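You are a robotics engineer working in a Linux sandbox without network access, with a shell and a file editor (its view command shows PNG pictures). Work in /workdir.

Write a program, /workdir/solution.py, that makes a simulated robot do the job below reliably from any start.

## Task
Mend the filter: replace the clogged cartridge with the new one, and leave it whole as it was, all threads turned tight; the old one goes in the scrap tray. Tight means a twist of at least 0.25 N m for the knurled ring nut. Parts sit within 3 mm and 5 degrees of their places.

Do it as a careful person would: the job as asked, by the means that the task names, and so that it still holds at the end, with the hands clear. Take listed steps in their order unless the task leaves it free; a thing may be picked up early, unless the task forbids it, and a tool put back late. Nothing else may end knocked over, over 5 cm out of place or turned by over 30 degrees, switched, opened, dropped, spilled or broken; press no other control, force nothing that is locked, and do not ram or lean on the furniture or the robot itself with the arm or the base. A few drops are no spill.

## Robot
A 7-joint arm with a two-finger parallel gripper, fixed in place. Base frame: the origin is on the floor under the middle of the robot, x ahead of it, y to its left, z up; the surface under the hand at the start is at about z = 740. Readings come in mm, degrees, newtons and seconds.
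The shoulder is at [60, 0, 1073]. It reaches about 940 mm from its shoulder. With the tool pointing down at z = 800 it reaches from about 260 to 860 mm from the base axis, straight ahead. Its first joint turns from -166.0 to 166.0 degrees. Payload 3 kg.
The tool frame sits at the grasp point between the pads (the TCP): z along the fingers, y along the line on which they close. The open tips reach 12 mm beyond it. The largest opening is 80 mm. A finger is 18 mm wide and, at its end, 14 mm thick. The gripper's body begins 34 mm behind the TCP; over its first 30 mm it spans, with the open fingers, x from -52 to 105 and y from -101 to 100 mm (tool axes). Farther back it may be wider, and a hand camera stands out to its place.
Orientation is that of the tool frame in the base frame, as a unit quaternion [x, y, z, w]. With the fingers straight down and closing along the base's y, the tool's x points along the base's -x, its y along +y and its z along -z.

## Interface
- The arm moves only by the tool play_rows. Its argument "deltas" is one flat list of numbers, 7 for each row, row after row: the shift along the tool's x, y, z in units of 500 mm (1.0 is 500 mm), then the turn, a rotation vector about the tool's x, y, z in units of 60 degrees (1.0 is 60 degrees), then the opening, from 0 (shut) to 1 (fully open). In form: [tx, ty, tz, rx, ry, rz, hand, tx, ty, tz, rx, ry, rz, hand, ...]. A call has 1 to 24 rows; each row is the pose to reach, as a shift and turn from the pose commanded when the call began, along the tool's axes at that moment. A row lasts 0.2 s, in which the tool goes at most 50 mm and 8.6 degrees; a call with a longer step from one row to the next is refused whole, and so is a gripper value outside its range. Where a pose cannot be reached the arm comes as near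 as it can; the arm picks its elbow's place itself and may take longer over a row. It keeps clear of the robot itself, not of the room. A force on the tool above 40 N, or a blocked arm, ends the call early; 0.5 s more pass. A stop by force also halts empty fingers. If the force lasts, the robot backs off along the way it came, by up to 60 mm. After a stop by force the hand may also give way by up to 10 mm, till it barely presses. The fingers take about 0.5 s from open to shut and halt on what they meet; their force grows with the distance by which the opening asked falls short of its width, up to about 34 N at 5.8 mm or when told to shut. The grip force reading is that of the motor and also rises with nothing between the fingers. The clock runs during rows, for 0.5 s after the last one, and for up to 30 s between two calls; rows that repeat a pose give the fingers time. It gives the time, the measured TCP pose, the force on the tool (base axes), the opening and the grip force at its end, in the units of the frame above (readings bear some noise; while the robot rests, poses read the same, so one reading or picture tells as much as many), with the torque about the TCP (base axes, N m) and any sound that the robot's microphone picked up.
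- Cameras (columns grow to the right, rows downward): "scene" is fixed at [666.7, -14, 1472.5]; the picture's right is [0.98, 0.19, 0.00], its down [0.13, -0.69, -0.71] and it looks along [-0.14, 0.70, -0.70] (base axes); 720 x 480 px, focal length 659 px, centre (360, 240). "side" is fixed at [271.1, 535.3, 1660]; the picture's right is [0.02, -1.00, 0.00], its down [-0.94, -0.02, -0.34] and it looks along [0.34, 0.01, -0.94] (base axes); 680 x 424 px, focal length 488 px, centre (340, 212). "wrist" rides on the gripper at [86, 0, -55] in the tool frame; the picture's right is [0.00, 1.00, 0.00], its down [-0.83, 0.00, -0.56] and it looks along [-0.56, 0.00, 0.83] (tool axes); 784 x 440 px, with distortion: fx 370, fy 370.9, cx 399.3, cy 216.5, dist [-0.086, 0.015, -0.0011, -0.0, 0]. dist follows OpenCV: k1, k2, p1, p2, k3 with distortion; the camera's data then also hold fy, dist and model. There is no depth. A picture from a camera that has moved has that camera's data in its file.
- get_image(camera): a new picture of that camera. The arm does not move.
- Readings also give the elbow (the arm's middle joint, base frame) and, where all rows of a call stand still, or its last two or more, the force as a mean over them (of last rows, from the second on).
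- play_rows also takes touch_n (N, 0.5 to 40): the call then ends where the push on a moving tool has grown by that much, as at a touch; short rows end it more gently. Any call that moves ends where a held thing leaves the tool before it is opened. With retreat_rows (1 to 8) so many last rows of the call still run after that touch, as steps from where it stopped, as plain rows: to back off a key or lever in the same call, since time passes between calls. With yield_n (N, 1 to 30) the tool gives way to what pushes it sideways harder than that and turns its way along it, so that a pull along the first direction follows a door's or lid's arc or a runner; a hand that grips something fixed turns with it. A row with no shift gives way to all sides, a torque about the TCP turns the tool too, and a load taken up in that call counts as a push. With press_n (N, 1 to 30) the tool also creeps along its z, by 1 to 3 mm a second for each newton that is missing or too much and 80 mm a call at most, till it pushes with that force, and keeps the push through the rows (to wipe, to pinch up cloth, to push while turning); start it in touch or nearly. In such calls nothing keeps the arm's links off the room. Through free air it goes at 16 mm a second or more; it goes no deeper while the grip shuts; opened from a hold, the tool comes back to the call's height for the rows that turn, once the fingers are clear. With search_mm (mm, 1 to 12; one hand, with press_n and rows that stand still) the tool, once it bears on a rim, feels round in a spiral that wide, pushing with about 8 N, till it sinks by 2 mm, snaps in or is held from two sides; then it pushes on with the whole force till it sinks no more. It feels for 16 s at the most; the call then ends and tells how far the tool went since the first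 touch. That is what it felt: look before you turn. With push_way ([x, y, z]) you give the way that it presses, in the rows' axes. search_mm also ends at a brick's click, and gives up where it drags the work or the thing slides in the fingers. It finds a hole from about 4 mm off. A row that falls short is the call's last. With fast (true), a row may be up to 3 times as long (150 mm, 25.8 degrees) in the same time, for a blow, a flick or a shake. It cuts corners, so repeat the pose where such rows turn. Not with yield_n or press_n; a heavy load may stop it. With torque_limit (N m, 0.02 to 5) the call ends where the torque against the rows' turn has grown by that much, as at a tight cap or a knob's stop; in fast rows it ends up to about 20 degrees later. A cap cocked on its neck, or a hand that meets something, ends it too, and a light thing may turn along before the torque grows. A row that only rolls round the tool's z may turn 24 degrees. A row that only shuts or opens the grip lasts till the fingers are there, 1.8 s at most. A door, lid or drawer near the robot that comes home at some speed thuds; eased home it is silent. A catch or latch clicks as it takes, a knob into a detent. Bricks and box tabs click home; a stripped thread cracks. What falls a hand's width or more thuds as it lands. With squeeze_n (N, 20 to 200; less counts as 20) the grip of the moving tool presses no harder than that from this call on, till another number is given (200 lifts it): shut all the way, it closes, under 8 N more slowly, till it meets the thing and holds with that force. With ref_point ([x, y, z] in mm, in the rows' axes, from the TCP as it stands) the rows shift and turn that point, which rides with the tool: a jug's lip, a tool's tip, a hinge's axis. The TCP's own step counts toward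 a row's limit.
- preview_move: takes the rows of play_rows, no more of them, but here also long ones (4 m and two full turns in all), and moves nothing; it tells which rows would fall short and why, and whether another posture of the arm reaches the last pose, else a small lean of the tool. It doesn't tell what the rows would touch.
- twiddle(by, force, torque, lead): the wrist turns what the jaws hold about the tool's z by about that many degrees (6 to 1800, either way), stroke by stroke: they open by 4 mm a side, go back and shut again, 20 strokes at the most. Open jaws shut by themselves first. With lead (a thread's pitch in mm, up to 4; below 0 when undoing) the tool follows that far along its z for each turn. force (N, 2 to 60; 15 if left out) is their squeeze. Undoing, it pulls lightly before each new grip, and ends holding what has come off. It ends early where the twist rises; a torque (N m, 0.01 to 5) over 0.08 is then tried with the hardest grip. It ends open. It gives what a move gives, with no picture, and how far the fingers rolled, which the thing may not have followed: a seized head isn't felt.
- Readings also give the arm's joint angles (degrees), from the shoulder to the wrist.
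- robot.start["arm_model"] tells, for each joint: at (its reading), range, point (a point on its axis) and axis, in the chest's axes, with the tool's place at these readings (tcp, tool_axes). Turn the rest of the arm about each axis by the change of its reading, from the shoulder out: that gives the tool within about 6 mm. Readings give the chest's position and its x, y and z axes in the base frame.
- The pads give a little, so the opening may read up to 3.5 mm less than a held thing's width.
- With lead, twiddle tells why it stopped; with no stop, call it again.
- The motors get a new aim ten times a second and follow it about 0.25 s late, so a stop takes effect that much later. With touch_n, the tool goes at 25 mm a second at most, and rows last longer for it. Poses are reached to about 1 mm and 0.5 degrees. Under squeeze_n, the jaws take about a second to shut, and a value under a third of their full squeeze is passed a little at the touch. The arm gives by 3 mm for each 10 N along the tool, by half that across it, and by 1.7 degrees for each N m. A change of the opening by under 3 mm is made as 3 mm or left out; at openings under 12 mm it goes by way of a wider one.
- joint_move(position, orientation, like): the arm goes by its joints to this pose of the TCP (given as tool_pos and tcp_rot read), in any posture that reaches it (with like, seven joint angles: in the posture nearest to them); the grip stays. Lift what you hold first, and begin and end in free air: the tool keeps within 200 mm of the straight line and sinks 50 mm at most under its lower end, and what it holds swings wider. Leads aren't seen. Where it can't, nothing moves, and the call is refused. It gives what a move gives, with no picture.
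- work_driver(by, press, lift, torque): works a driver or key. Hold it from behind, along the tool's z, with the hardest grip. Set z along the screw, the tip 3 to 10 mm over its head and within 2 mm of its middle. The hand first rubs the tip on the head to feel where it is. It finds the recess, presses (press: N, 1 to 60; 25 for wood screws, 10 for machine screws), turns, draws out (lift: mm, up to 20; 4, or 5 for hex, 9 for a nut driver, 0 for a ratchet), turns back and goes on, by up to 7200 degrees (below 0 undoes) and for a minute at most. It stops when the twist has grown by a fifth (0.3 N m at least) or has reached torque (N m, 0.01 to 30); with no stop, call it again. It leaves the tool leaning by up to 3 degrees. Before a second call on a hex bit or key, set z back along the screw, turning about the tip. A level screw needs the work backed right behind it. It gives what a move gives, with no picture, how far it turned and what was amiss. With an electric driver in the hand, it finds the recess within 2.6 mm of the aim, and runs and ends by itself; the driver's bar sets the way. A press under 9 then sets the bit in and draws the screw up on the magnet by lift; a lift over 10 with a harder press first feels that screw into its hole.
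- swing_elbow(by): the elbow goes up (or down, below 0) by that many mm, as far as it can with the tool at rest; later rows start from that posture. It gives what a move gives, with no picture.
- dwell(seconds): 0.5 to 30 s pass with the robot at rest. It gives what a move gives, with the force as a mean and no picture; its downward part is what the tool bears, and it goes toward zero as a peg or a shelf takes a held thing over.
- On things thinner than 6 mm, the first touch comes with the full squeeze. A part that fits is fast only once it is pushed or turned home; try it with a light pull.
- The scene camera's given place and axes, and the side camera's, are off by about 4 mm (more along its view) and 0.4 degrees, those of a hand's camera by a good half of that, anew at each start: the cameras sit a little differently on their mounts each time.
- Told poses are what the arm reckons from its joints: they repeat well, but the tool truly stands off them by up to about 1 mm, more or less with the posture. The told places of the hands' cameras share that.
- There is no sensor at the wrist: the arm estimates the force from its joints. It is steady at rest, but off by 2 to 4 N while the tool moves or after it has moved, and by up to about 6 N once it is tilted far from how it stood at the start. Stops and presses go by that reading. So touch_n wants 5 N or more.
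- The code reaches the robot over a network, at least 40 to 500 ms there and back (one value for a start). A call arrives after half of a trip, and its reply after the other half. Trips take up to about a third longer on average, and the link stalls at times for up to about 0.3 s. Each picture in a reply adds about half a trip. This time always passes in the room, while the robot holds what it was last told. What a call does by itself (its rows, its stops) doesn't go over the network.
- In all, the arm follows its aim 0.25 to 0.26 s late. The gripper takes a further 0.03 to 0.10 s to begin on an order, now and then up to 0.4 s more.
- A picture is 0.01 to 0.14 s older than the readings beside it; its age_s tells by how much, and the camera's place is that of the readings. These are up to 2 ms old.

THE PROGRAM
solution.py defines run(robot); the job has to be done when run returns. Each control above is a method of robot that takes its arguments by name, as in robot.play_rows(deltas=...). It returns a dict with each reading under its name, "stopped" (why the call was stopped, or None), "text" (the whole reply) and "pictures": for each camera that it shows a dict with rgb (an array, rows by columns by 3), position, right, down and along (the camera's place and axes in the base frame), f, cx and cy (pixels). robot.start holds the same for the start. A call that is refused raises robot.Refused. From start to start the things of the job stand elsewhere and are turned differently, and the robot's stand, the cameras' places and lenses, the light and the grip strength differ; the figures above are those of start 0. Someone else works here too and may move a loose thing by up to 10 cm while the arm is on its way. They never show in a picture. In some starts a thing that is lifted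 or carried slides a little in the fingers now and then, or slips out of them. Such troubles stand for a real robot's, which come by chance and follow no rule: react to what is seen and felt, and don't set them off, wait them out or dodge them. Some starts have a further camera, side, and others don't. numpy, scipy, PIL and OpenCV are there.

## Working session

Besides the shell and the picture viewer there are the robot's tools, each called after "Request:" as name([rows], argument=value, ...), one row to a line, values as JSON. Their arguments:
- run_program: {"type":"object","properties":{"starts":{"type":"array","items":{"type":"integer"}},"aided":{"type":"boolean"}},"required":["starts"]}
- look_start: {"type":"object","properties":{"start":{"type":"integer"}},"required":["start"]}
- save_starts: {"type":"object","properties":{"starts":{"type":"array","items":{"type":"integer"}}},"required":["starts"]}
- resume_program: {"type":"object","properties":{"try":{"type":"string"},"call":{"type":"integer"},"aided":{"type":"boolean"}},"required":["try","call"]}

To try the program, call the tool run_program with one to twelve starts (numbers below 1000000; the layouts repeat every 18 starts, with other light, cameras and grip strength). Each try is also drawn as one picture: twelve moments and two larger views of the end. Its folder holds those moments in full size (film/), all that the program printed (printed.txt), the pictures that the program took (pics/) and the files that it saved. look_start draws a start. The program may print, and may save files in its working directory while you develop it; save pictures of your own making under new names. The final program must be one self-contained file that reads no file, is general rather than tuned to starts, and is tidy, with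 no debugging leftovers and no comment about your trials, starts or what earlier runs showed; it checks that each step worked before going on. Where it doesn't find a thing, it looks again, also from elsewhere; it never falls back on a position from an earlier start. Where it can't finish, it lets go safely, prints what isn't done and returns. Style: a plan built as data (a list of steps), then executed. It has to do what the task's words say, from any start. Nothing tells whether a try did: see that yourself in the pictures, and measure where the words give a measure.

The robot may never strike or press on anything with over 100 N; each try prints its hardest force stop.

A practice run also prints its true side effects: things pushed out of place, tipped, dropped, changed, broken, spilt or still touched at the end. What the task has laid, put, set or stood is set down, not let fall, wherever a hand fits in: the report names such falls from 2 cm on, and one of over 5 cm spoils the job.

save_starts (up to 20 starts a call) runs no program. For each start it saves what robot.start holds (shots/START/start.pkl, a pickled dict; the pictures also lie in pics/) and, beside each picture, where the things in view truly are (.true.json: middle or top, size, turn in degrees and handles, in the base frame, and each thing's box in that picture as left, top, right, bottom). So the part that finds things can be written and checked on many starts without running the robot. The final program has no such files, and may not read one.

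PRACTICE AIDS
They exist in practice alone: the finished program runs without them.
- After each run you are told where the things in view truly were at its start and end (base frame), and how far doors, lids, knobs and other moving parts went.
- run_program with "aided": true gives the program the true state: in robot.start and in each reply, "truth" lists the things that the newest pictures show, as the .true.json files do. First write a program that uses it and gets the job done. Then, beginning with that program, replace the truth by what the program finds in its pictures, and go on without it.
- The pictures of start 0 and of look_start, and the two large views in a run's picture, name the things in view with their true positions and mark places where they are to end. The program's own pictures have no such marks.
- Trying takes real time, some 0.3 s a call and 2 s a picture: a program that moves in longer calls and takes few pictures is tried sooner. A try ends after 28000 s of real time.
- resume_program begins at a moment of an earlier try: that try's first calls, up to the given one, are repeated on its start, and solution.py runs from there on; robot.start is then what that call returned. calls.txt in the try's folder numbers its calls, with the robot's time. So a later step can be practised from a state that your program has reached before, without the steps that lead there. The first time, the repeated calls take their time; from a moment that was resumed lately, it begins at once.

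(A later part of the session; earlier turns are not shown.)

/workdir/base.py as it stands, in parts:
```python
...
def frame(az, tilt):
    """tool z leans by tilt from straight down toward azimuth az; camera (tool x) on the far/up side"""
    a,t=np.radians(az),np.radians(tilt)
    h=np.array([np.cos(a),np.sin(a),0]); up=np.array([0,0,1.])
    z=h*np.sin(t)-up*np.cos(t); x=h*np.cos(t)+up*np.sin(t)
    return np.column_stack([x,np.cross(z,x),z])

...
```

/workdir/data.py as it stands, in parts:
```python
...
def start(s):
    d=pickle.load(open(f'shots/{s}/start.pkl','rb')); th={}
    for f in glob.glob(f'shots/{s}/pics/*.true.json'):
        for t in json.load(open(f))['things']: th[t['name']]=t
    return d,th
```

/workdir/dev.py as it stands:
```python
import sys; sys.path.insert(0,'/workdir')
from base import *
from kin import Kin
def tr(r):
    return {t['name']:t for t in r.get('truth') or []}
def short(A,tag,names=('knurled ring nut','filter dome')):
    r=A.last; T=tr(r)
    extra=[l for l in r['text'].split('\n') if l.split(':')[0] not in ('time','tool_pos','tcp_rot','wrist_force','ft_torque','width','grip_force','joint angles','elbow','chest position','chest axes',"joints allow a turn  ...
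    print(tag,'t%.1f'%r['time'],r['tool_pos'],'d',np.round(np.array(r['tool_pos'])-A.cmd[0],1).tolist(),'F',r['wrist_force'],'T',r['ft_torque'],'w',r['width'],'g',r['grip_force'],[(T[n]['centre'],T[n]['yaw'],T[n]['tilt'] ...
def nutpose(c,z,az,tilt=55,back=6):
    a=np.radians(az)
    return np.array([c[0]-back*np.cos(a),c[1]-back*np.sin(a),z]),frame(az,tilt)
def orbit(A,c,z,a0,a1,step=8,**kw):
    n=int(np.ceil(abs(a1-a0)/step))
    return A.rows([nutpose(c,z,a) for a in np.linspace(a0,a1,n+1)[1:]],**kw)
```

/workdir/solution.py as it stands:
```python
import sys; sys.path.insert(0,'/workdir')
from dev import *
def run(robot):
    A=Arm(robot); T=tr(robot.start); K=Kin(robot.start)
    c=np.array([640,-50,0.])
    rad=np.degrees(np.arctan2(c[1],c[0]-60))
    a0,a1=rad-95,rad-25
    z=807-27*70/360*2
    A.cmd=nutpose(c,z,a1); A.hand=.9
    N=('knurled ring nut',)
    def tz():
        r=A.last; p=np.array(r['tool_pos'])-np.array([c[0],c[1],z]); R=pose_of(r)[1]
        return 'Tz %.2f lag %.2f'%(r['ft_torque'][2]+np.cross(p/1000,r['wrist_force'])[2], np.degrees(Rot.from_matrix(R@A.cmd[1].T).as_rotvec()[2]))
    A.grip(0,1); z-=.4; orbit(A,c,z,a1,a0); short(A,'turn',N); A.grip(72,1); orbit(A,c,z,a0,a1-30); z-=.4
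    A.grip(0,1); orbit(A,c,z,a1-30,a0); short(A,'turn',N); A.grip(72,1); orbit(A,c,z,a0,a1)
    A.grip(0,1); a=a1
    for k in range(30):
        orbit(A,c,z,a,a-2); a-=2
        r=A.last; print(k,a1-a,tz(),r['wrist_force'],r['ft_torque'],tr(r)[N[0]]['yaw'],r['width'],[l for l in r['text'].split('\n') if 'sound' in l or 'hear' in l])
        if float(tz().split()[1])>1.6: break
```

```bash
mkdir -p /workdir/src; cd /workdir/src; cat > 10_head.py <<'E'
"""Replaces the clogged cartridge of a heating oil filter.

The dome stands too high for the fingers to reach the ring nut from above, so the hand takes the
nut at a slant and swings round the dome, stroke by stroke. The loose nut then rides on the dome's
flange, and both are lifted off and put back together.

Lengths are in mm, angles in degrees. A hand pose is (x, y, z, yaw, tilt): the fingers always close
along a level line; yaw is the heading of the hand's camera side, and a tilt above zero leans the
fingers towards that side.
"""
from dataclasses import dataclass, field

import cv2
import numpy as np
from scipy.optimize import least_squares
from scipy.spatial.transform import Rotation

UP = np.array([0.0, 0.0, 1.0])

# The filter's parts; heights count from the bench.
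PLATE = (150.0, 90.0, 6.0)
SEAT = 50.0
NECK_TOP = 58.0
SPIGOT_TOP = 72.0
NUT_RADIUS, NUT_HEIGHT = 30.0, 18.0
NUT_TIGHT = 53.0
PITCH, THREAD_LENGTH = 2.0, 11.0
DOME_RADIUS, DOME_HEIGHT = 21.0, 74.0
CARTRIDGE_RADIUS, CARTRIDGE_HEIGHT = 15.0, 55.0
TRAY = (130.0, 100.0, 28.0)
TRAY_FLOOR = 4.0
LEAFLET_WIDTH, LEAFLET_LENGTH, LEAFLET_LEAN = 420.0, 324.0, 35.0


class Trouble(Exception):
    """A step did not work; the plan may try it again."""


def heading(degrees):
    angle = np.radians(degrees)
    return np.array([np.cos(angle), np.sin(angle), 0.0])


def bearing(vector):
    return float(np.degrees(np.arctan2(vector[1], vector[0])))


def wrap(degrees):
    return (degrees + 180.0) % 360.0 - 180.0


def level_axes(yaw):
    return np.column_stack([heading(yaw), heading(yaw + 90.0), UP])


def hand_axes(pose):
    side, lean = heading(pose[3]), np.radians(pose[4])
    x = side * np.cos(lean) + UP * np.sin(lean)
    z = side * np.sin(lean) - UP * np.cos(lean)
    return np.column_stack([x, np.cross(z, x), z])


def hand_pose(point, yaw, tilt=0.0):
    return np.array([point[0], point[1], point[2], yaw, tilt], float)


def raised(pose, by):
    return pose + np.array([0.0, 0.0, by, 0.0, 0.0])


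def at_height(pose, z):
    return raised(pose, z - pose[2])


def ring(centre, axis, radius, count=24):
    first = np.cross(axis, UP if abs(axis[2]) < 0.9 else [1.0, 0.0, 0.0])
    first /= np.linalg.norm(first)
    angles = np.linspace(0.0, 2.0 * np.pi, count, endpoint=False)[:, None]
    return centre + radius * (np.cos(angles) * first + np.sin(angles) * np.cross(axis, first))


def box_corners(xs, ys, zs):
    return np.array([[x, y, z] for x in xs for y in ys for z in zs], float)
E
cat > 20_arm.py <<'E'


# ---------------------------------------------------------------- the arm

class Chain:
    """The arm's kinematics, to tell which poses it reaches and in which posture."""

    def __init__(self, reading):
        model, chest = reading["arm_model"], np.array(reading["chest position"])
        self.zero = np.array(model["at"])
        self.low, self.high = np.array(model["range"]).T
        self.points = np.array(model["point"]) + chest
        self.axes = np.array(model["axis"]) / np.linalg.norm(model["axis"], axis=1)[:, None]
        self.tcp = np.array(model["tcp"]) + chest
        self.tool = Rotation.from_matrix(np.array(model["tool_axes"]).T).as_matrix()
        self.shoulder = self.points[0]

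    def forward(self, joints):
        turns = Rotation.from_rotvec(self.axes * np.radians(joints - self.zero)[:, None]).as_matrix()
        turn, shift, points, axes = np.eye(3), np.zeros(3), [], []
        for point, axis, step in zip(self.points, self.axes, turns):
            points.append(turn @ point + shift)
            axes.append(turn @ axis)
            shift = shift + turn @ (point - step @ point)
            turn = turn @ step
        return turn @ self.tcp + shift, turn @ self.tool, np.array(points), np.array(axes)

    def solve(self, pose, joints):
        """The joint angles for a pose that lie nearest to the given ones, or None."""
        goal = hand_axes(pose)
        for _ in range(30):
            place, turn, points, axes = self.forward(joints)
            error = np.r_[(pose[:3] - place) / 300.0, Rotation.from_matrix(goal @ turn.T).as_rotvec()]
            if np.abs(error).max() < 1e-3:
                return joints
            jacobian = np.vstack([np.cross(axes, place - points).T / 300.0, axes.T])
            step = jacobian.T @ np.linalg.solve(jacobian @ jacobian.T + 1e-4 * np.eye(6), error)
            step *= min(1.0, 0.3 / np.abs(step).max())
            joints = np.clip(joints + np.degrees(step), self.low, self.high)
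        return None

    def radial(self, point):
        return bearing(np.asarray(point)[:3] - self.shoulder)

    def plain_yaw(self, point):
        """The yaw with the hand's camera towards the robot."""
        return self.radial(point) + 180.0

    def unwound(self, point, yaw):
        """The same yaw, counted so that the wrist can roll there from the plain yaw."""
        return self.radial(point) + 45.0 + (yaw - self.radial(point) - 45.0) % 360.0

    def posture(self, pose):
        """Joint angles for a pose, as the arm comes to it from pointing down; None if it cannot."""
        radial = self.radial(pose)
        joints = np.array([radial, 10.0, 0.0, 115.0, 0.0, 55.0, radial + 180.0 - pose[3]])
        if not self.low[6] + 15.0 < joints[6] < self.high[6] - 15.0:
            return None
        home = hand_pose(self.shoulder + 550.0 * heading(radial) - 120.0 * UP, pose[3])
        for share in np.linspace(0.0, 1.0, 3 + int(abs(pose[4]) / 10.0)):
            joints = self.solve(home + share * (pose - home), joints)
            if joints is None:
                return None
        spare = np.minimum(joints - self.low, self.high - joints).min()
        return joints if spare > 10.0 and joints[3] > 50.0 else None


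class Arm:
    """Moves the hand through poses and keeps track of the pose that is commanded."""

    def __init__(self, robot):
        self.robot = robot
        self.reading = robot.start
        self.chain = Chain(robot.start)
        self.opening = min(80.0, robot.start["width"])
        self.trust_reading()

    @property
    def place(self):
        return np.array(self.reading["tool_pos"], float)

    @property
    def axes(self):
        return Rotation.from_quat(self.reading["tcp_rot"]).as_matrix()

    @property
    def force(self):
        return np.array(self.reading["wrist_force"], float)

    @property
    def width(self):
        return self.reading["width"]

    def trust_reading(self):
        """Takes the measured pose as the commanded one, as after a stop."""
        axes = self.aim_axes = self.axes
        yaw = bearing(axes[:, 1]) + 90.0
        tilt = np.degrees(np.arctan2(axes[:, 2] @ heading(yaw), -axes[2, 2]))
        self.aim = hand_pose(self.place, self.chain.unwound(self.place, yaw), tilt)

    def play(self, rows, **options):
        """Runs (pose, opening) rows. Tells whether all of them ran."""
        for first in range(0, len(rows), 24):
            batch, deltas = rows[first:first + 24], []
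            for pose, opening in batch:
                turn = Rotation.from_matrix(self.aim_axes.T @ hand_axes(pose)).as_rotvec(degrees=True)
                deltas += [*(self.aim_axes.T @ (pose[:3] - self.aim[:3]) / 500.0), *(turn / 60.0), opening / 80.0]
            self.reading = self.robot.play_rows(deltas=[float(value) for value in deltas], **options)
            self.opening = batch[-1][1]
            LOG(self, 'play', batch[-1][0], options)
            if self.reading["stopped"] or "out of reach" in self.reading["text"]:
                self.trust_reading()
                return False
            self.aim = batch[-1][0].copy()
            self.aim_axes = hand_axes(self.aim)
        return True

    def follow(self, poses, step=30.0, **options):
        """Goes straight from pose to pose. Tells whether it came to the last one."""
        rows, last = [], self.aim
        for pose in poses:
            change = pose - last
            count = int(np.ceil(max(np.linalg.norm(change[:3]) / step, np.hypot(*change[3:]) / 7.0, 0.01)))
            rows += [(last + change * (k + 1) / count, self.opening) for k in range(count)]
            last = pose
        return self.play(rows, **options)

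    def settle(self, pose):
        """Takes out what the hand is off from a pose in free air."""
        for _ in range(3):
            error = self.place - pose[:3]
            if np.linalg.norm(error) < 0.5:
                break
            self.aim[:3] += 0.8 * error
            self.follow([pose])

    def set_opening(self, opening):
        self.play([(self.aim, opening)] * 2)

    def take_posture(self, pose):
        joints = self.chain.posture(pose)
        if joints is None:
            raise Trouble("a pose is out of the arm's reach")
        self.reading = self.robot.joint_move(
            position=pose[:3].tolist(), like=joints.tolist(),
            orientation=Rotation.from_matrix(hand_axes(pose)).as_quat().tolist())
        LOG(self, 'joint', pose, {})
        if self.reading["stopped"]:
            self.trust_reading()
            raise Trouble("the arm was stopped on its way")
        self.aim, self.aim_axes = pose.copy(), hand_axes(pose)
E
cat > 30_room.py <<'E'


# ---------------------------------------------------------------- what stands on the bench

@dataclass
class Fixture:
    """Something that rests flat on the bench: the middle of its foot, and its turn."""
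    foot: np.ndarray
    yaw: float

    def local(self, points):
        return (points - self.foot) @ level_axes(self.yaw)

    def world(self, points):
        return np.asarray(points, float) @ level_axes(self.yaw).T + self.foot


@dataclass
class Part:
    """A round part: the middle of its lower face, and the way to its upper one."""
    kind: str
    foot: np.ndarray
    axis: np.ndarray = field(default_factory=UP.copy)

    @property
    def radius(self):
        return {"dome": DOME_RADIUS, "nut": NUT_RADIUS}.get(self.kind, CARTRIDGE_RADIUS)

    @property
    def height(self):
        return {"dome": DOME_HEIGHT, "nut": NUT_HEIGHT}.get(self.kind, CARTRIDGE_HEIGHT)

    @property
    def lean(self):
        return float(np.degrees(np.arccos(np.clip(self.axis[2], -1.0, 1.0))))

    def along(self, distance):
        return self.foot + distance * self.axis

    def skin(self):
        steps = np.linspace(0.0, self.height, 4)
        return np.vstack([ring(self.along(step), self.axis, self.radius, 12) for step in steps])

    def distance(self, points):
        offset = points - self.along(self.height / 2.0)
        along = offset @ self.axis
        across = np.linalg.norm(offset - along[..., None] * self.axis, axis=-1)
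        return outside(np.stack([across - self.radius, np.abs(along) - self.height / 2.0], axis=-1))

    def in_hand(self, place, axes):
        return Part(self.kind, (self.foot - place) @ axes, self.axis @ axes)

    def in_room(self, place, axes):
        return Part(self.kind, place + axes @ self.foot, axes @ self.axis)


def outside(excess):
    """The signed distance from a shape, from how far a point lies beyond each of its faces."""
    return np.linalg.norm(np.maximum(excess, 0.0), axis=-1) + np.minimum(excess.max(axis=-1), 0.0)


def block_distance(local, length, width, height):
    return outside(np.abs(local - [0.0, 0.0, height / 2.0]) - np.array([length, width, height]) / 2.0)


def hand_skin(opening):
    """Points on the hand's surface, in the tool frame."""
    reach = opening / 2.0
    pads = box_corners((-9, 0, 9), (reach, reach + 7, reach + 14), (-6, 3, 12))
    roots = box_corners((-10, 10), (reach + 14, reach + 27), (-34, -22))
    fingers = np.vstack([pads, roots])
    across = np.linspace(-102.0, 102.0, 18)
    return np.vstack([
        fingers, fingers * [1, -1, 1],
        box_corners((-17, 0, 17), across, [-34]),
        box_corners((-23, 23), across, [-55]),
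        box_corners((-29, 29), across, (-78, -100)),
        box_corners((-35, 35), across[::3], (-125, -150)),
        box_corners((-53, -40), (-18, 0, 18), (-43, -62, -82)),
        [(x, y, z) for x, z in ((96, -47), (110, -68), (89, -83), (73, -62), (84, -54), (103, -57))
         for y in (-14, 0, 14)],
        [(x, 0, -104 + 0.5 * x) for x in (35, 48, 60)],
        *[ring(np.array([0.0, 0.0, z]), UP, radius, 12) for z, radius in ((-110, 46), (-160, 50), (-210, 60))]])


class Room:
    """Where things are, and how far the hand stays from them."""

    def __init__(self):
        self.filter = self.tray = self.leaflet = None
        self.parts = {}

    @property
    def bench(self):
        return self.filter.foot[2]

    def on_axis(self, height):
        return self.filter.foot + height * UP

    def distance(self, points, ignore=()):
        local = self.filter.local(points)
        across = np.hypot(local[..., 0], local[..., 1])
        gaps = [block_distance(local, *PLATE[:2], PLATE[2] + 4.0), block_distance(local, 146.0, 32.0, 32.0),
                outside(np.stack([across - 29.0, local[..., 2] - NECK_TOP], axis=-1)),
                outside(np.stack([across - 8.0, local[..., 2] - SPIGOT_TOP], axis=-1))]
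        if "bench" not in ignore:
            gaps.append(local[..., 2])
        if self.tray and "tray" not in ignore:
            local = self.tray.local(points)
            hollow = outside(np.abs(local[..., :2]) - np.array(TRAY[:2]) / 2.0 + 6.0)
            gaps.append(np.maximum(block_distance(local, *TRAY), hollow))
        if self.leaflet:
            x, y, z = np.moveaxis(self.leaflet.local(points), -1, 0)
            sine, cosine = np.sin(np.radians(LEAFLET_LEAN)), np.cos(np.radians(LEAFLET_LEAN))
            gaps.append(outside(np.stack([np.abs(x) - LEAFLET_WIDTH / 2.0, z * sine - y * cosine,
                                          z - LEAFLET_LENGTH * cosine], axis=-1)) - 8.0)
        gaps += [part.distance(points) for kind, part in self.parts.items() if kind not in ignore]
        return np.min(gaps, axis=0)

    def clearance(self, pose, skin, ignore=()):
        return float(self.distance(skin @ hand_axes(pose).T + pose[:3], ignore).min())

    def route(self, start, goal, skin, margin):
        """Poses from above start to above goal, as low as keeps the margin from everything."""
        change = goal - start
        count = int(np.ceil(max(np.hypot(*change[:2]) / 12.0, np.hypot(*change[3:]) / 6.0, 1.0)))
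        poses = start + np.linspace(0.0, 1.0, count + 1)[:, None] * change
        heights = self.bench + np.arange(15.0, 400.0, 10.0)
        floor = []
        for pose in poses:
            points = skin @ hand_axes(pose).T + pose[:3] * [1, 1, 0]
            tight = self.distance(points + heights[:, None, None] * UP).min(axis=1) < margin
            floor.append(heights[min(np.flatnonzero(tight).max(initial=-1) + 1, len(heights) - 1)])
        floor = np.maximum(floor, min(start[2], goal[2]))
        floor = np.maximum(floor, np.maximum(np.r_[floor[1:], floor[-1]], np.r_[floor[0], floor[:-1]]))
        poses[:, 2] = np.minimum(np.maximum.accumulate(np.maximum(floor, np.r_[start[2], floor[1:]] if False else floor)),
                                 np.maximum.accumulate(floor[::-1])[::-1])
        keep = [0] + [k for k in range(1, count) if abs(poses[k - 1, 2] + poses[k + 1, 2] - 2 * poses[k, 2]) > 1e-6] + [count]
        return [*poses[keep], goal]
E
cat > dev_log.py <<'E'


import pickle, os
_LOGF = open('log.txt', 'w')
def LOG(arm, what, pose, options):
    r = arm.reading
    std = ('time','tool_pos','tcp_rot','wrist_force','ft_torque','width','grip_force','joint angles','elbow','chest position','chest axes',"joints allow a turn about the tool's z of",'mean force')
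    extra = [l[:160] for l in r['text'].split('\n') if l.split(':')[0] not in std]
    T = {t['name']: t for t in r.get('truth') or []}
    tt = ' '.join('%s%s/%d/%d' % (k, [int(v) for v in T[n]['centre']], T[n]['yaw'], T[n]['tilt']) for k, n in (('N','new cartridge'),('O','clogged cartridge'),('D','filter dome'),('R','knurled ring nut'),('T','scrap tray')) if n in T)
    print('%.1f' % r['time'], what, np.round(pose, 1).tolist(), 'd', np.round(np.array(r['tool_pos']) - pose[:3], 1).tolist(), 'F', r['wrist_force'], 'T', r['ft_torque'], 'w', r['width'], 'g', r['grip_force'], 'q', [int(v) for v in r['joint angles']], options or '', tt, extra or '', file=_LOGF, flush=True)
def NOTE(*a):
    print('#', *a, file=_LOGF, flush=True); print(*a)
_N = [0]
def SAVE(arm, reply, cam, tag):
    _N[0] += 1
    pickle.dump({'pic': reply['pictures'][cam], 'read': {k: v for k, v in arm.reading.items() if k != 'pictures'}, 'truth': reply.get('truth'), 'cam': cam}, open('p%03d_%s_%s.pkl' % (_N[0], tag, cam), 'wb'))
    print('# picture', _N[0], tag, cam, file=_LOGF, flush=True)
E
cat > aided.py <<'E'


class Job:
    def __init__(self, robot):
        self.robot = robot; self.arm = Arm(robot); self.room = Room(); self.held = []; self.T = {}
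        self.absorb(robot.start)
    def absorb(self, r):
        for t in r.get('truth') or []: self.T[t['name']] = t
        T, room = self.T, self.room
        if room.filter is None:
            c = T['filter dome']; room.filter = Fixture(np.array([*c['centre'][:2], 740.]), c['yaw'])
        c = T['oilf scrap']; room.tray = Fixture(np.array([*c['top'][:2], 740.]), c['yaw'])
        if 'leaflet' in T:
            c = T['leaflet']; room.leaflet = Fixture(np.array([*c['centre'][:2], 740.]) - 96 * heading(c['yaw'] + 90), c['yaw'])
        for k, n in (('new','new cartridge'),('old','clogged cartridge'),('dome','filter dome'),('nut','knurled ring nut')):
            if k in [h.kind for h in self.held]: room.parts.pop(k, None); continue
            if n in T:
                p = Part(k, np.array(T[n]['centre'], float)); p.foot[2] -= p.height / 2; room.parts[k] = p
    def look(self, tag, cams=('wrist',)):
        for cam in cams:
            r = self.robot.get_image(camera=cam); SAVE(self.arm, r, cam, tag); self.absorb(r)
    def skin(self):
        return np.vstack([hand_skin(self.arm.opening if not self.held else self.arm.width)] + [h.skin() for h in self.held])
    def travel(self, goal):
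        ok = self.arm.follow(self.room.route(self.arm.aim, goal, self.skin(), 12.), step=20 if self.held else 35)
        if not ok: NOTE('travel stopped', self.arm.reading['stopped'])
        return ok
    def plain(self, point): return hand_pose(point, self.arm.chain.plain_yaw(point))
    def nut_pose(self, yaw, z, back=6.):
        return hand_pose(self.room.on_axis(z) - back * heading(yaw), yaw, 55.)
    def arc(self, a, b, z, opening, step=8.):
        n = int(np.ceil(abs(b - a) / step))
        return [(self.nut_pose(y, z), opening) for y in np.linspace(a, b, n + 1)[1:]]
    def pick(self, kind, depth):
        arm, room = self.arm, self.room
        for attempt in range(3):
            part = room.parts[kind]; pt = part.along(part.height - depth); best = None
            skin = hand_skin(2 * part.radius + 24)
            for tilt in (0, 30, 45):
                for d in (0, 20, -20, 40, -40, 60, -60, 90, -90, 120, 150, 180):
                    pose = hand_pose(pt, arm.chain.plain_yaw(pt) + d, tilt)
                    c = min(room.clearance(raised(pose, h), skin, (kind, 'nut', 'dome') if kind == 'dome' else (kind,)) for h in (0, 20, 40))
                    s = min(c, 20) - abs(d) / 30 - tilt
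                    if c > 4 and (best is None or s > best[0]) and all(arm.chain.posture(raised(pose, h)) is not None for h in (0, 80)): best = (s, pose, c)
            pose = best[1]; NOTE('pick', kind, pose.round(), best[2])
            self.travel(raised(pose, 80)); self.look('pick_' + kind, ('wrist', 'scene'))
            if np.linalg.norm(room.parts[kind].foot - part.foot) < 3: break
        arm.set_opening(2 * part.radius + 24); arm.follow([raised(pose, 35)]); arm.settle(raised(pose, 35)); self.look('pick2_' + kind)
        arm.follow([pose], touch_n=8); arm.set_opening(0)
        NOTE('width', arm.width)
        self.held = [room.parts[k].in_hand(arm.place, arm.axes) for k in ([kind] + (['nut'] if kind == 'dome' else []))]
        if kind == 'dome': self.held[1].foot = self.held[0].foot + [0, 0, 6]
        for h in self.held: room.parts.pop(h.kind)
        self.look('held0_' + kind)
        return pose
    def put(self, foot, yaw, tilt=0., above=20.):
        arm = self.arm; h = self.held[0]
        pose = hand_pose(foot - hand_axes(hand_pose(foot, yaw, tilt)) @ h.foot, yaw, tilt)
        self.travel(raised(pose, above)); arm.settle(raised(pose, above)); self.look('held1_' + h.kind, ('wrist', 'scene'))
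        arm.follow([raised(pose, -8)], touch_n=8, step=5); NOTE('put', h.kind, 'dz', arm.place[2] - pose[2])
        self.look('held2_' + h.kind)
        arm.set_opening(2 * h.radius + 20); self.held = []
        arm.follow([raised(arm.aim, 80)], step=20); arm.set_opening(80); self.look('put_' + h.kind, ('wrist', 'scene'))
    def spot(self):
        room = self.room; best = None
        for r in (110, 130, 150):
            for a in range(-70, 71, 10):
                p = room.filter.foot + r * heading(room.filter.yaw - 90 + a)
                s = min(room.distance(p + 15 * UP, ('bench',)), 70) - r / 10 - abs(a) / 20
                if best is None or s > best[0]: best = (s, p)
        return best[1]
    def run(self):
        arm, room = self.arm, self.room
        top = room.on_axis(SEAT + DOME_HEIGHT)
        arm.take_posture(self.plain(top + 170 * UP - 80 * heading(arm.chain.radial(top)))); self.look('survey', ('wrist', 'scene'))
        for d in (0, -70, 70):
            self.travel(self.plain(top + 40 * UP) + [0, 0, 0, d, 0]); self.look('cal')
        rad = arm.chain.radial(top) + 360; a0, a1 = rad - 95, rad - 25; z = NUT_TIGHT + 3
        def enter(yaw, z):
            self.travel(self.nut_pose(yaw, z + 100, 50)); arm.follow([self.nut_pose(yaw, z + 25, 45)]); arm.settle(arm.aim.copy()); arm.follow([self.nut_pose(yaw, z)], touch_n=10)
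        def leave(yaw, z):
            arm.follow([self.nut_pose(yaw, z + 25, 45), self.nut_pose(yaw, z + 100, 50)], step=20); arm.set_opening(80)
        enter(a0, z)
        for k in range(40):
            z2 = z + 70 / 360 * PITCH
            arm.play([(self.nut_pose(a0, z), 0)] + self.arc(a0, a1, z2, 0) + [(self.nut_pose(a1, z2 + 4), 0)] * 2); z = z2
            free = arm.place[2] - arm.aim[2] > -1.5 and arm.force[2] > -5
            arm.play([(self.nut_pose(a1, z), 0)] * 2 + [(self.nut_pose(a1, z), 72)] + ([] if free else self.arc(a1, a0, z, 72)))
            arm.aim[:3] += 0.25 * (arm.place - arm.aim[:3])
            if free: break
        NOTE('free after', k + 1); leave(a1, z); self.look('loose')
        self.pick('dome', 21); arm.follow([raised(arm.aim, 75)], step=10); self.look('held_dome')
        p = self.spot(); self.put(p, arm.chain.plain_yaw(p))
        self.pick('old', 15); arm.follow([raised(arm.aim, 35)], step=10); self.look('held_old')
        t = room.tray.foot.copy(); self.travel(self.plain(t + 100 * UP)); self.look('tray', ('wrist', 'scene'))
        self.put(room.tray.foot + TRAY_FLOOR * UP, arm.chain.plain_yaw(t))
        pose = self.pick('new', 15); arm.follow([raised(arm.aim, 20)], step=10); self.look('held_new')
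        if pose[4]:
            p = self.spot(); self.put(p, arm.chain.radial(p) + 300, pose[4]); self.pick('new', 15); arm.follow([raised(arm.aim, 20)], step=10)
        self.put(room.on_axis(SEAT), arm.chain.plain_yaw(top), above=36)
        self.pick('dome', 21); arm.follow([raised(arm.aim, 25)], step=10); self.look('held_dome')
        self.put(room.on_axis(SEAT), arm.chain.plain_yaw(top), above=76)
        self.look('end', ('wrist', 'scene'))

def run(robot):
    Job(robot).run()
E
cd ..; cat src/10_head.py src/dev_log.py src/20_arm.py src/30_room.py src/aided.py > solution.py; python3 -c "import solution"
```

```text
(no output)
```

Request:
run_program(starts=[0,1,12], aided=true)

```text
start 0: the program ran to its end; ended at 415 s after 205 calls; force stops 0; side effects: none; picture: runs/010_start0/film.png
truly, at the start (base frame, mm): new cartridge middle [760.0, 477.0, 767.0], turned 65.0 degrees; filter dome middle [594.0, 523.0, 827.0], turned -45.0 degrees; knurled ring nut middle [594.0, 523.0, 793.0], turned -45.0 degrees; clogged cartridge middle [594.0, 523.0, 817.0], turned -45.0 degrees; oilf scrap top [424.0, 633.0, 744.0], turned -73.0 degrees; scrap tray middle [424.0, 633.0, 754.0], turned -73.0 degrees
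truly, at the end (base frame, mm): new cartridge middle [594.0, 524.0, 817.0], turned 65.0 degrees; filter dome middle [594.0, 523.0, 827.0], turned -42.0 degrees; knurled ring nut middle [594.0, 523.0, 804.0], turned 169.0 degrees; clogged cartridge middle [424.0, 634.0, 771.0], turned -29.0 degrees; oilf scrap top [424.0, 633.0, 744.0], turned -73.0 degrees; scrap tray middle [424.0, 633.0, 754.0], turned -73.0 degrees; leaflet middle [717.0, 805.0, 873.0], turned -36.0 degrees
free after 29
pick dome [594. 523. 843. 224.   0.] 18.000000000000007
width 42.0
put dome dz -0.1999999999999318
pick old [594. 523. 830. 224.   0.] 19.5
width 30.0
put old dz -0.5972829403467586
pick new [760. 477. 780. 364.  30.] 24.607695154586736
width 29.8
put new dz -0.7994914712188574
pick new [582. 373. 780. 196.   0.] 24.23437846199191
width 30.0
put new dz -0.6974124150892749
pick dome [501. 432. 793. 224.   0.] 41.0
width 42.0
put dome dz 3.7007361342555214

start 1: the program ran to its end; ended at 346 s after 183 calls; force stops 0; side effects: none; picture: runs/010_start1/film.png
truly, at the start (base frame, mm): new cartridge middle [539.0, -56.0, 767.0], turned 127.0 degrees; filter dome middle [640.0, -50.0, 827.0], turned -90.0 degrees; knurled ring nut middle [640.0, -50.0, 793.0], turned -90.0 degrees; clogged cartridge middle [640.0, -50.0, 817.0], turned -90.0 degrees; oilf scrap top [671.0, 145.0, 744.0], turned -66.0 degrees; scrap tray middle [671.0, 145.0, 754.0], turned -66.0 degrees
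truly, at the end (base frame, mm): new cartridge middle [640.0, -49.0, 817.0], turned 149.0 degrees; filter dome middle [641.0, -50.0, 827.0], turned -89.0 degrees; knurled ring nut middle [640.0, -50.0, 804.0], turned 143.0 degrees; clogged cartridge middle [672.0, 145.0, 771.0], turned -71.0 degrees; oilf scrap top [671.0, 145.0, 744.0], turned -66.0 degrees; scrap tray middle [671.0, 145.0, 754.0], turned -66.0 degrees; leaflet middle [934.0, -117.0, 873.0], turned -92.0 degrees
free after 29
pick dome [640. -50. 843. 175.   0.] 18.0
width 41.8
put dome dz -0.19975254209487048
pick old [640. -50. 830. 175.   0.] 19.5
width 30.0
put old dz -0.6997341167785862
pick new [539. -56. 780. 153.   0.] 23.754339577767652
width 30.0
put new dz -0.5999398335728756
pick dome [511.  25. 793. 183.   0.] 41.0
width 41.8
put dome dz 0.6990099781571644

start 12: the program ran to its end; ended at 455 s after 217 calls; force stops 0; side effects: none; picture: runs/010_start12/film.png
truly, at the start (base frame, mm): new cartridge middle [683.0, 608.0, 767.0], turned -142.0 degrees; filter dome middle [559.0, 488.0, 827.0], turned -45.0 degrees; knurled ring nut middle [559.0, 488.0, 793.0], turned -45.0 degrees; clogged cartridge middle [559.0, 488.0, 817.0], turned -45.0 degrees; oilf scrap top [454.0, 628.0, 744.0], turned -40.0 degrees
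truly, at the end (base frame, mm): new cartridge middle [455.0, 486.0, 755.0], turned 109.0 degrees; filter dome middle [559.0, 488.0, 827.0], turned -50.0 degrees; knurled ring nut middle [559.0, 488.0, 804.0], turned -171.0 degrees; clogged cartridge middle [454.0, 628.0, 771.0], turned -31.0 degrees; oilf scrap top [454.0, 628.0, 744.0], turned -40.0 degrees; scrap tray middle [454.0, 628.0, 754.0], turned -40.0 degrees; leaflet middle [736.0, 774.0, 873.0], turned -42.0 degrees
free after 29
pick dome [559. 488. 843. 224.   0.] 18.00000000000003
width 42.0
put dome dz -0.39999999999997726
pick old [559. 488. 830. 224.   0.] 19.5
width 30.0
put old dz -0.3000000000000682
pick new [683. 608. 780. 374.  45.] 24.650757595082496
travel stopped None
width 0.0
put new dz -7.986027633323374
pick new [683. 608. 780. 374.  45.] 24.650757595082496
width 29.7
put new dz 24.871951831108618
pick dome [467. 395. 793. 224.   0.] 37.9641841707764
width 41.9
put dome dz 0.10000000000002274
```

```bash
cd /workdir; grep -n -A12 "# pick new" runs/010_start12/log.txt | head -n 16 | sed -E 's/ O\[.*T\[[^ ]* [^ ]* [^ ]*//' | cut -c1-330; echo; grep -B4 -A3 "put dome dz 3" runs/010_start0/log.txt | cut -c1-420
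```

```text
142:# pick new [683. 608. 780. 374.  45.] 24.650757595082496
143-336.5 play [683.0, 608.0, 859.5, 374.3, 45.0] d [-165.1, 13.3, 0.2] F [0.4, 0.8, 0.7] T [0.08, 0.13, -0.05] w 79.9 g 0.1 q [59, 74, -13, 29, 4, 86, -42]  N[683, 608, 767]/-142/0 ['out of reach, approached as far as the arm can: row 8 (row 8: the arm is stretched; short by 12.0 mm and 7.0 degrees)']
144-# travel stopped None
145-# picture 29 pick_new wrist
146-# picture 30 pick_new scene
147-339.2 play [517.9, 621.3, 859.7, 276.8, 12.8] d [0.8, -0.3, -0.4] F [-0.9, 0.8, 1.3] T [0.06, 0.08, -0.01] w 54.0 g 0.0 q [60, 73, -13, 31, 4, 85, -42]  N[683, 608, 767]/-142/0 
148-340.4 play [683.0, 608.0, 814.5, 374.3, 45.0] d [-163.0, 12.0, 44.1] F [0.7, 1.5, 0.2] T [-0.04, 0.14, -0.06] w 54.0 g 0.0 q [59, 75, -12, 27, 3, 87, -43]  N[683, 608, 767]/-142/0 ['out of reach, approached as far as the arm can: row 1 (row 1: the arm is stretched; short by 9.0 mm and 5.0 degrees)']
149-341.8 play [683.0, 608.0, 814.5, 374.3, 45.0] d [-161.1, 10.4, 42.9] F [0.3, 0.7, 0.0] T [0.06, 0.11, 0.04] w 54.0 g 0.0 q [59, 75, -12, 27, 2, 87, -44]  N[683, 608, 767]/-142/0 ['out of reach, approached as far as the arm can: row 1 (row 1: the arm is stretched; short by 19.0 mm and 6.0 degrees)']
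150-343.2 play [683.0, 608.0, 814.5, 374.3, 45.0] d [-160.1, 9.6, 43.0] F [0.4, 1.4, 0.4] T [-0.06, 0.18, 0.01] w 54.0 g 0.1 q [59, 73, -12, 30, 2, 85, -45]  N[683, 608, 767]/-142/0 ['out of reach, approached as far as the arm can: row 1 (row 1: the arm is stretched; short by 19.0 mm and 6.0 degrees)']
151-344.3 play [683.0, 608.0, 814.5, 374.3, 45.0] d [-159.1, 9.4, 42.9] F [-1.0, 1.0, -0.1] T [0.03, 0.04, 0.07] w 54.0 g 0.1 q [59, 76, -13, 26, 3, 87, -45]  N[683, 608, 767]/-142/0 ['out of reach, approached as far as the arm can: row 1 (row 1: the arm is stretched; short by 19.0 mm and 6.0 degrees)']
152-# picture 31 pick2_new wrist
153-346.2 play [683.0, 608.0, 779.5, 374.3, 45.0] d [-158.2, 8.4, 76.8] F [-0.4, 0.2, -0.1] T [0.03, 0.02, 0.05] w 54.0 g 0.0 q [59, 74, -12, 28, 2, 86, -46] {'touch_n': 8} N[683, 608, 767]/-142/0 ['out of reach, approached as far as the arm can: row 1 (row 1: the arm is stretched; short by 10.0 mm and 5.0 degrees)']
154-347.6 play [524.8, 616.4, 856.3, 280.9, 14.1] d [0.4, -0.1, -0.1] F [-0.8, 1.7, -0.5] T [0.01, -0.14, 0.03] w 0.0 g 33.9 q [58, 76, -12, 25, 2, 87, -46]  N[683, 608, 767]/-142/0 
--
174:# pick new [683. 608. 780. 374.  45.] 24.650757595082496
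175-378.8 play [683.0, 608.0, 859.5, 374.3, 45.0] d [-0.8, 1.0, -0.6] F [-3.7, -1.6, 0.3] T [0.19, -0.21, 0.1] w 79.5 g 0.0 q [46, 65, -2, 58, -52, 25, -106]  N[683, 608, 767]/-142/0 

402.5 play [594.1, 522.6, 918.6, 224.4, 0.0] d [-0.3, 0.1, 0.3] F [0.9, -0.4, -0.7] T [-0.03, 0.12, -0.15] w 42.0 g 33.9 q [64, 49, -29, 72, 23, 64, -11]  N[594, 524, 817]/65/0 O[424, 634, 771]/-29/0 D[594, 523, 903]/-44/0 R[595, 522, 870]/172/0 T[424, 633, 754]/-73/0 
# picture 53 held1_dome wrist
# picture 54 held1_dome scene
407.8 play [594.1, 522.6, 834.6, 224.4, 0.0] d [0.2, 0.7, 11.7] F [-0.3, -0.2, 2.5] T [-0.11, -0.02, -0.13] w 41.9 g 33.4 q [63, 55, -27, 72, 26, 58, -12] {'touch_n': 8} N[594, 524, 817]/65/0 O[424, 634, 771]/-29/0 D[594, 523, 827]/-42/0 R[594, 523, 804]/169/0 T[424, 633, 754]/-73/0 ["stopped in row 17: the force on the tool changed by as much as was asked; the commanded pose now lies on the row's line, as far along 
# put dome dz 3.7007361342555214
# picture 55 held2_dome wrist
409.6 play [594.3, 523.3, 846.3, 224.4, 0.0] d [-0.1, -1.0, 0.0] F [0.8, 0.0, 1.2] T [-0.02, 0.11, -0.16] w 61.9 g 0.0 q [63, 55, -27, 73, 26, 58, -12]  N[594, 524, 817]/65/0 O[424, 634, 771]/-29/0 D[594, 523, 827]/-42/0 R[594, 523, 804]/169/0 T[424, 633, 754]/-73/0 
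411.3 play [594.3, 523.3, 926.3, 224.4, 0.0] d [-0.2, -1.1, -0.7] F [1.0, 0.1, -0.8] T [-0.03, 0.23, -0.25] w 61.9 g 0.1 q [64, 48, -29, 72, 23, 64, -11]  N[594, 524, 817]/65/0 O[424, 634, 771]/-29/0 D[594, 523, 827]/-42/0 R[594, 523, 804]/169/0 T[424, 633, 754]/-73/0 
```

```bash
cd /workdir; python3 - <<'E'
s=open('src/20_arm.py').read()
s=s.replace('''    def posture(self, pose):''','''    def reaches(self, poses, joints):
        """Whether the arm can go from the given joint angles through these poses."""
        for start, goal in zip(poses, poses[1:]):
            count = 1 + int(max(np.linalg.norm((goal - start)[:3]) / 40.0, np.hypot(*(goal - start)[3:]) / 12.0))
            for k in range(count):
                joints = self.solve(start + (goal - start) * (k + 1) / count, joints)
                if joints is None or joints[3] < 42.0:
                    return False
        return True

    def posture(self, pose):''')
s=s.replace('''    @property
    def width(self):''','''    @property
    def joints(self):
        return np.array(self.reading["joint angles"], float)

    @property
    def width(self):''')
open('src/20_arm.py','w').write(s)
s=open('src/30_room.py').read()
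s=s.replace('''np.maximum.accumulate(np.maximum(floor, np.r_[start[2], floor[1:]] if False else floor)),
                                 np.maximum''','''np.maximum.accumulate(floor), np.maximum''')
open('src/30_room.py','w').write(s)
s=open('src/aided.py').read()
s=s.replace('''        ok = self.arm.follow(self.room.route(self.arm.aim, goal, self.skin(), 12.), step=20 if self.held else 35)
''','''        arm = self.arm; skin = self.skin()
        path = self.room.route(arm.aim, goal, skin, 12.)
        if not arm.chain.reaches([arm.aim] + path, arm.joints):
            p = arm.chain.shoulder + 580 * heading(arm.chain.radial(goal)); p[2] = self.room.bench + 200
            a, b = hand_pose(p, *arm.aim[3:]), hand_pose(p, *goal[3:])
            path = self.room.route(arm.aim, a, skin, 12.) + self.room.route(a, b, skin, 12.) + self.room.route(b, goal, skin, 12.)
            NOTE('via', arm.chain.reaches([arm.aim] + path, arm.joints))
        ok = arm.follow(path, step=20 if self.held else 35)
''')
s=s.replace("        self.held = [room.parts[k]","        if arm.width < 20: raise Trouble('empty')\n        self.held = [room.parts[k]")
s=s.replace("        ok = arm.follow(path","        ok = arm.follow(path").replace("        if not ok: NOTE('travel stopped', self.arm.reading['stopped'])","        if not ok:\n            NOTE('travel stopped', self.arm.reading['stopped']); self.robot.dwell(seconds=2); self.look('stop', ('wrist', 'scene')); raise Trouble('stop')")
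s=s.replace("    Job(robot).run()","    try: Job(robot).run()\n    except Trouble as e: NOTE('TROUBLE', e)")
s=s.replace("def NOTE","def NOTE")
open('src/aided.py','w').write(s)
s=open('src/dev_log.py').read()
s=s.replace("; print(*a)\n","\n    if str(a[0]).isupper() or a[0] in ('travel stopped','via'): print(*a)\n")
open('src/dev_log.py','w').write(s)
E
cat src/10_head.py src/dev_log.py src/20_arm.py src/30_room.py src/aided.py > solution.py; python3 -c "import solution"
```

```text
(no output)
```

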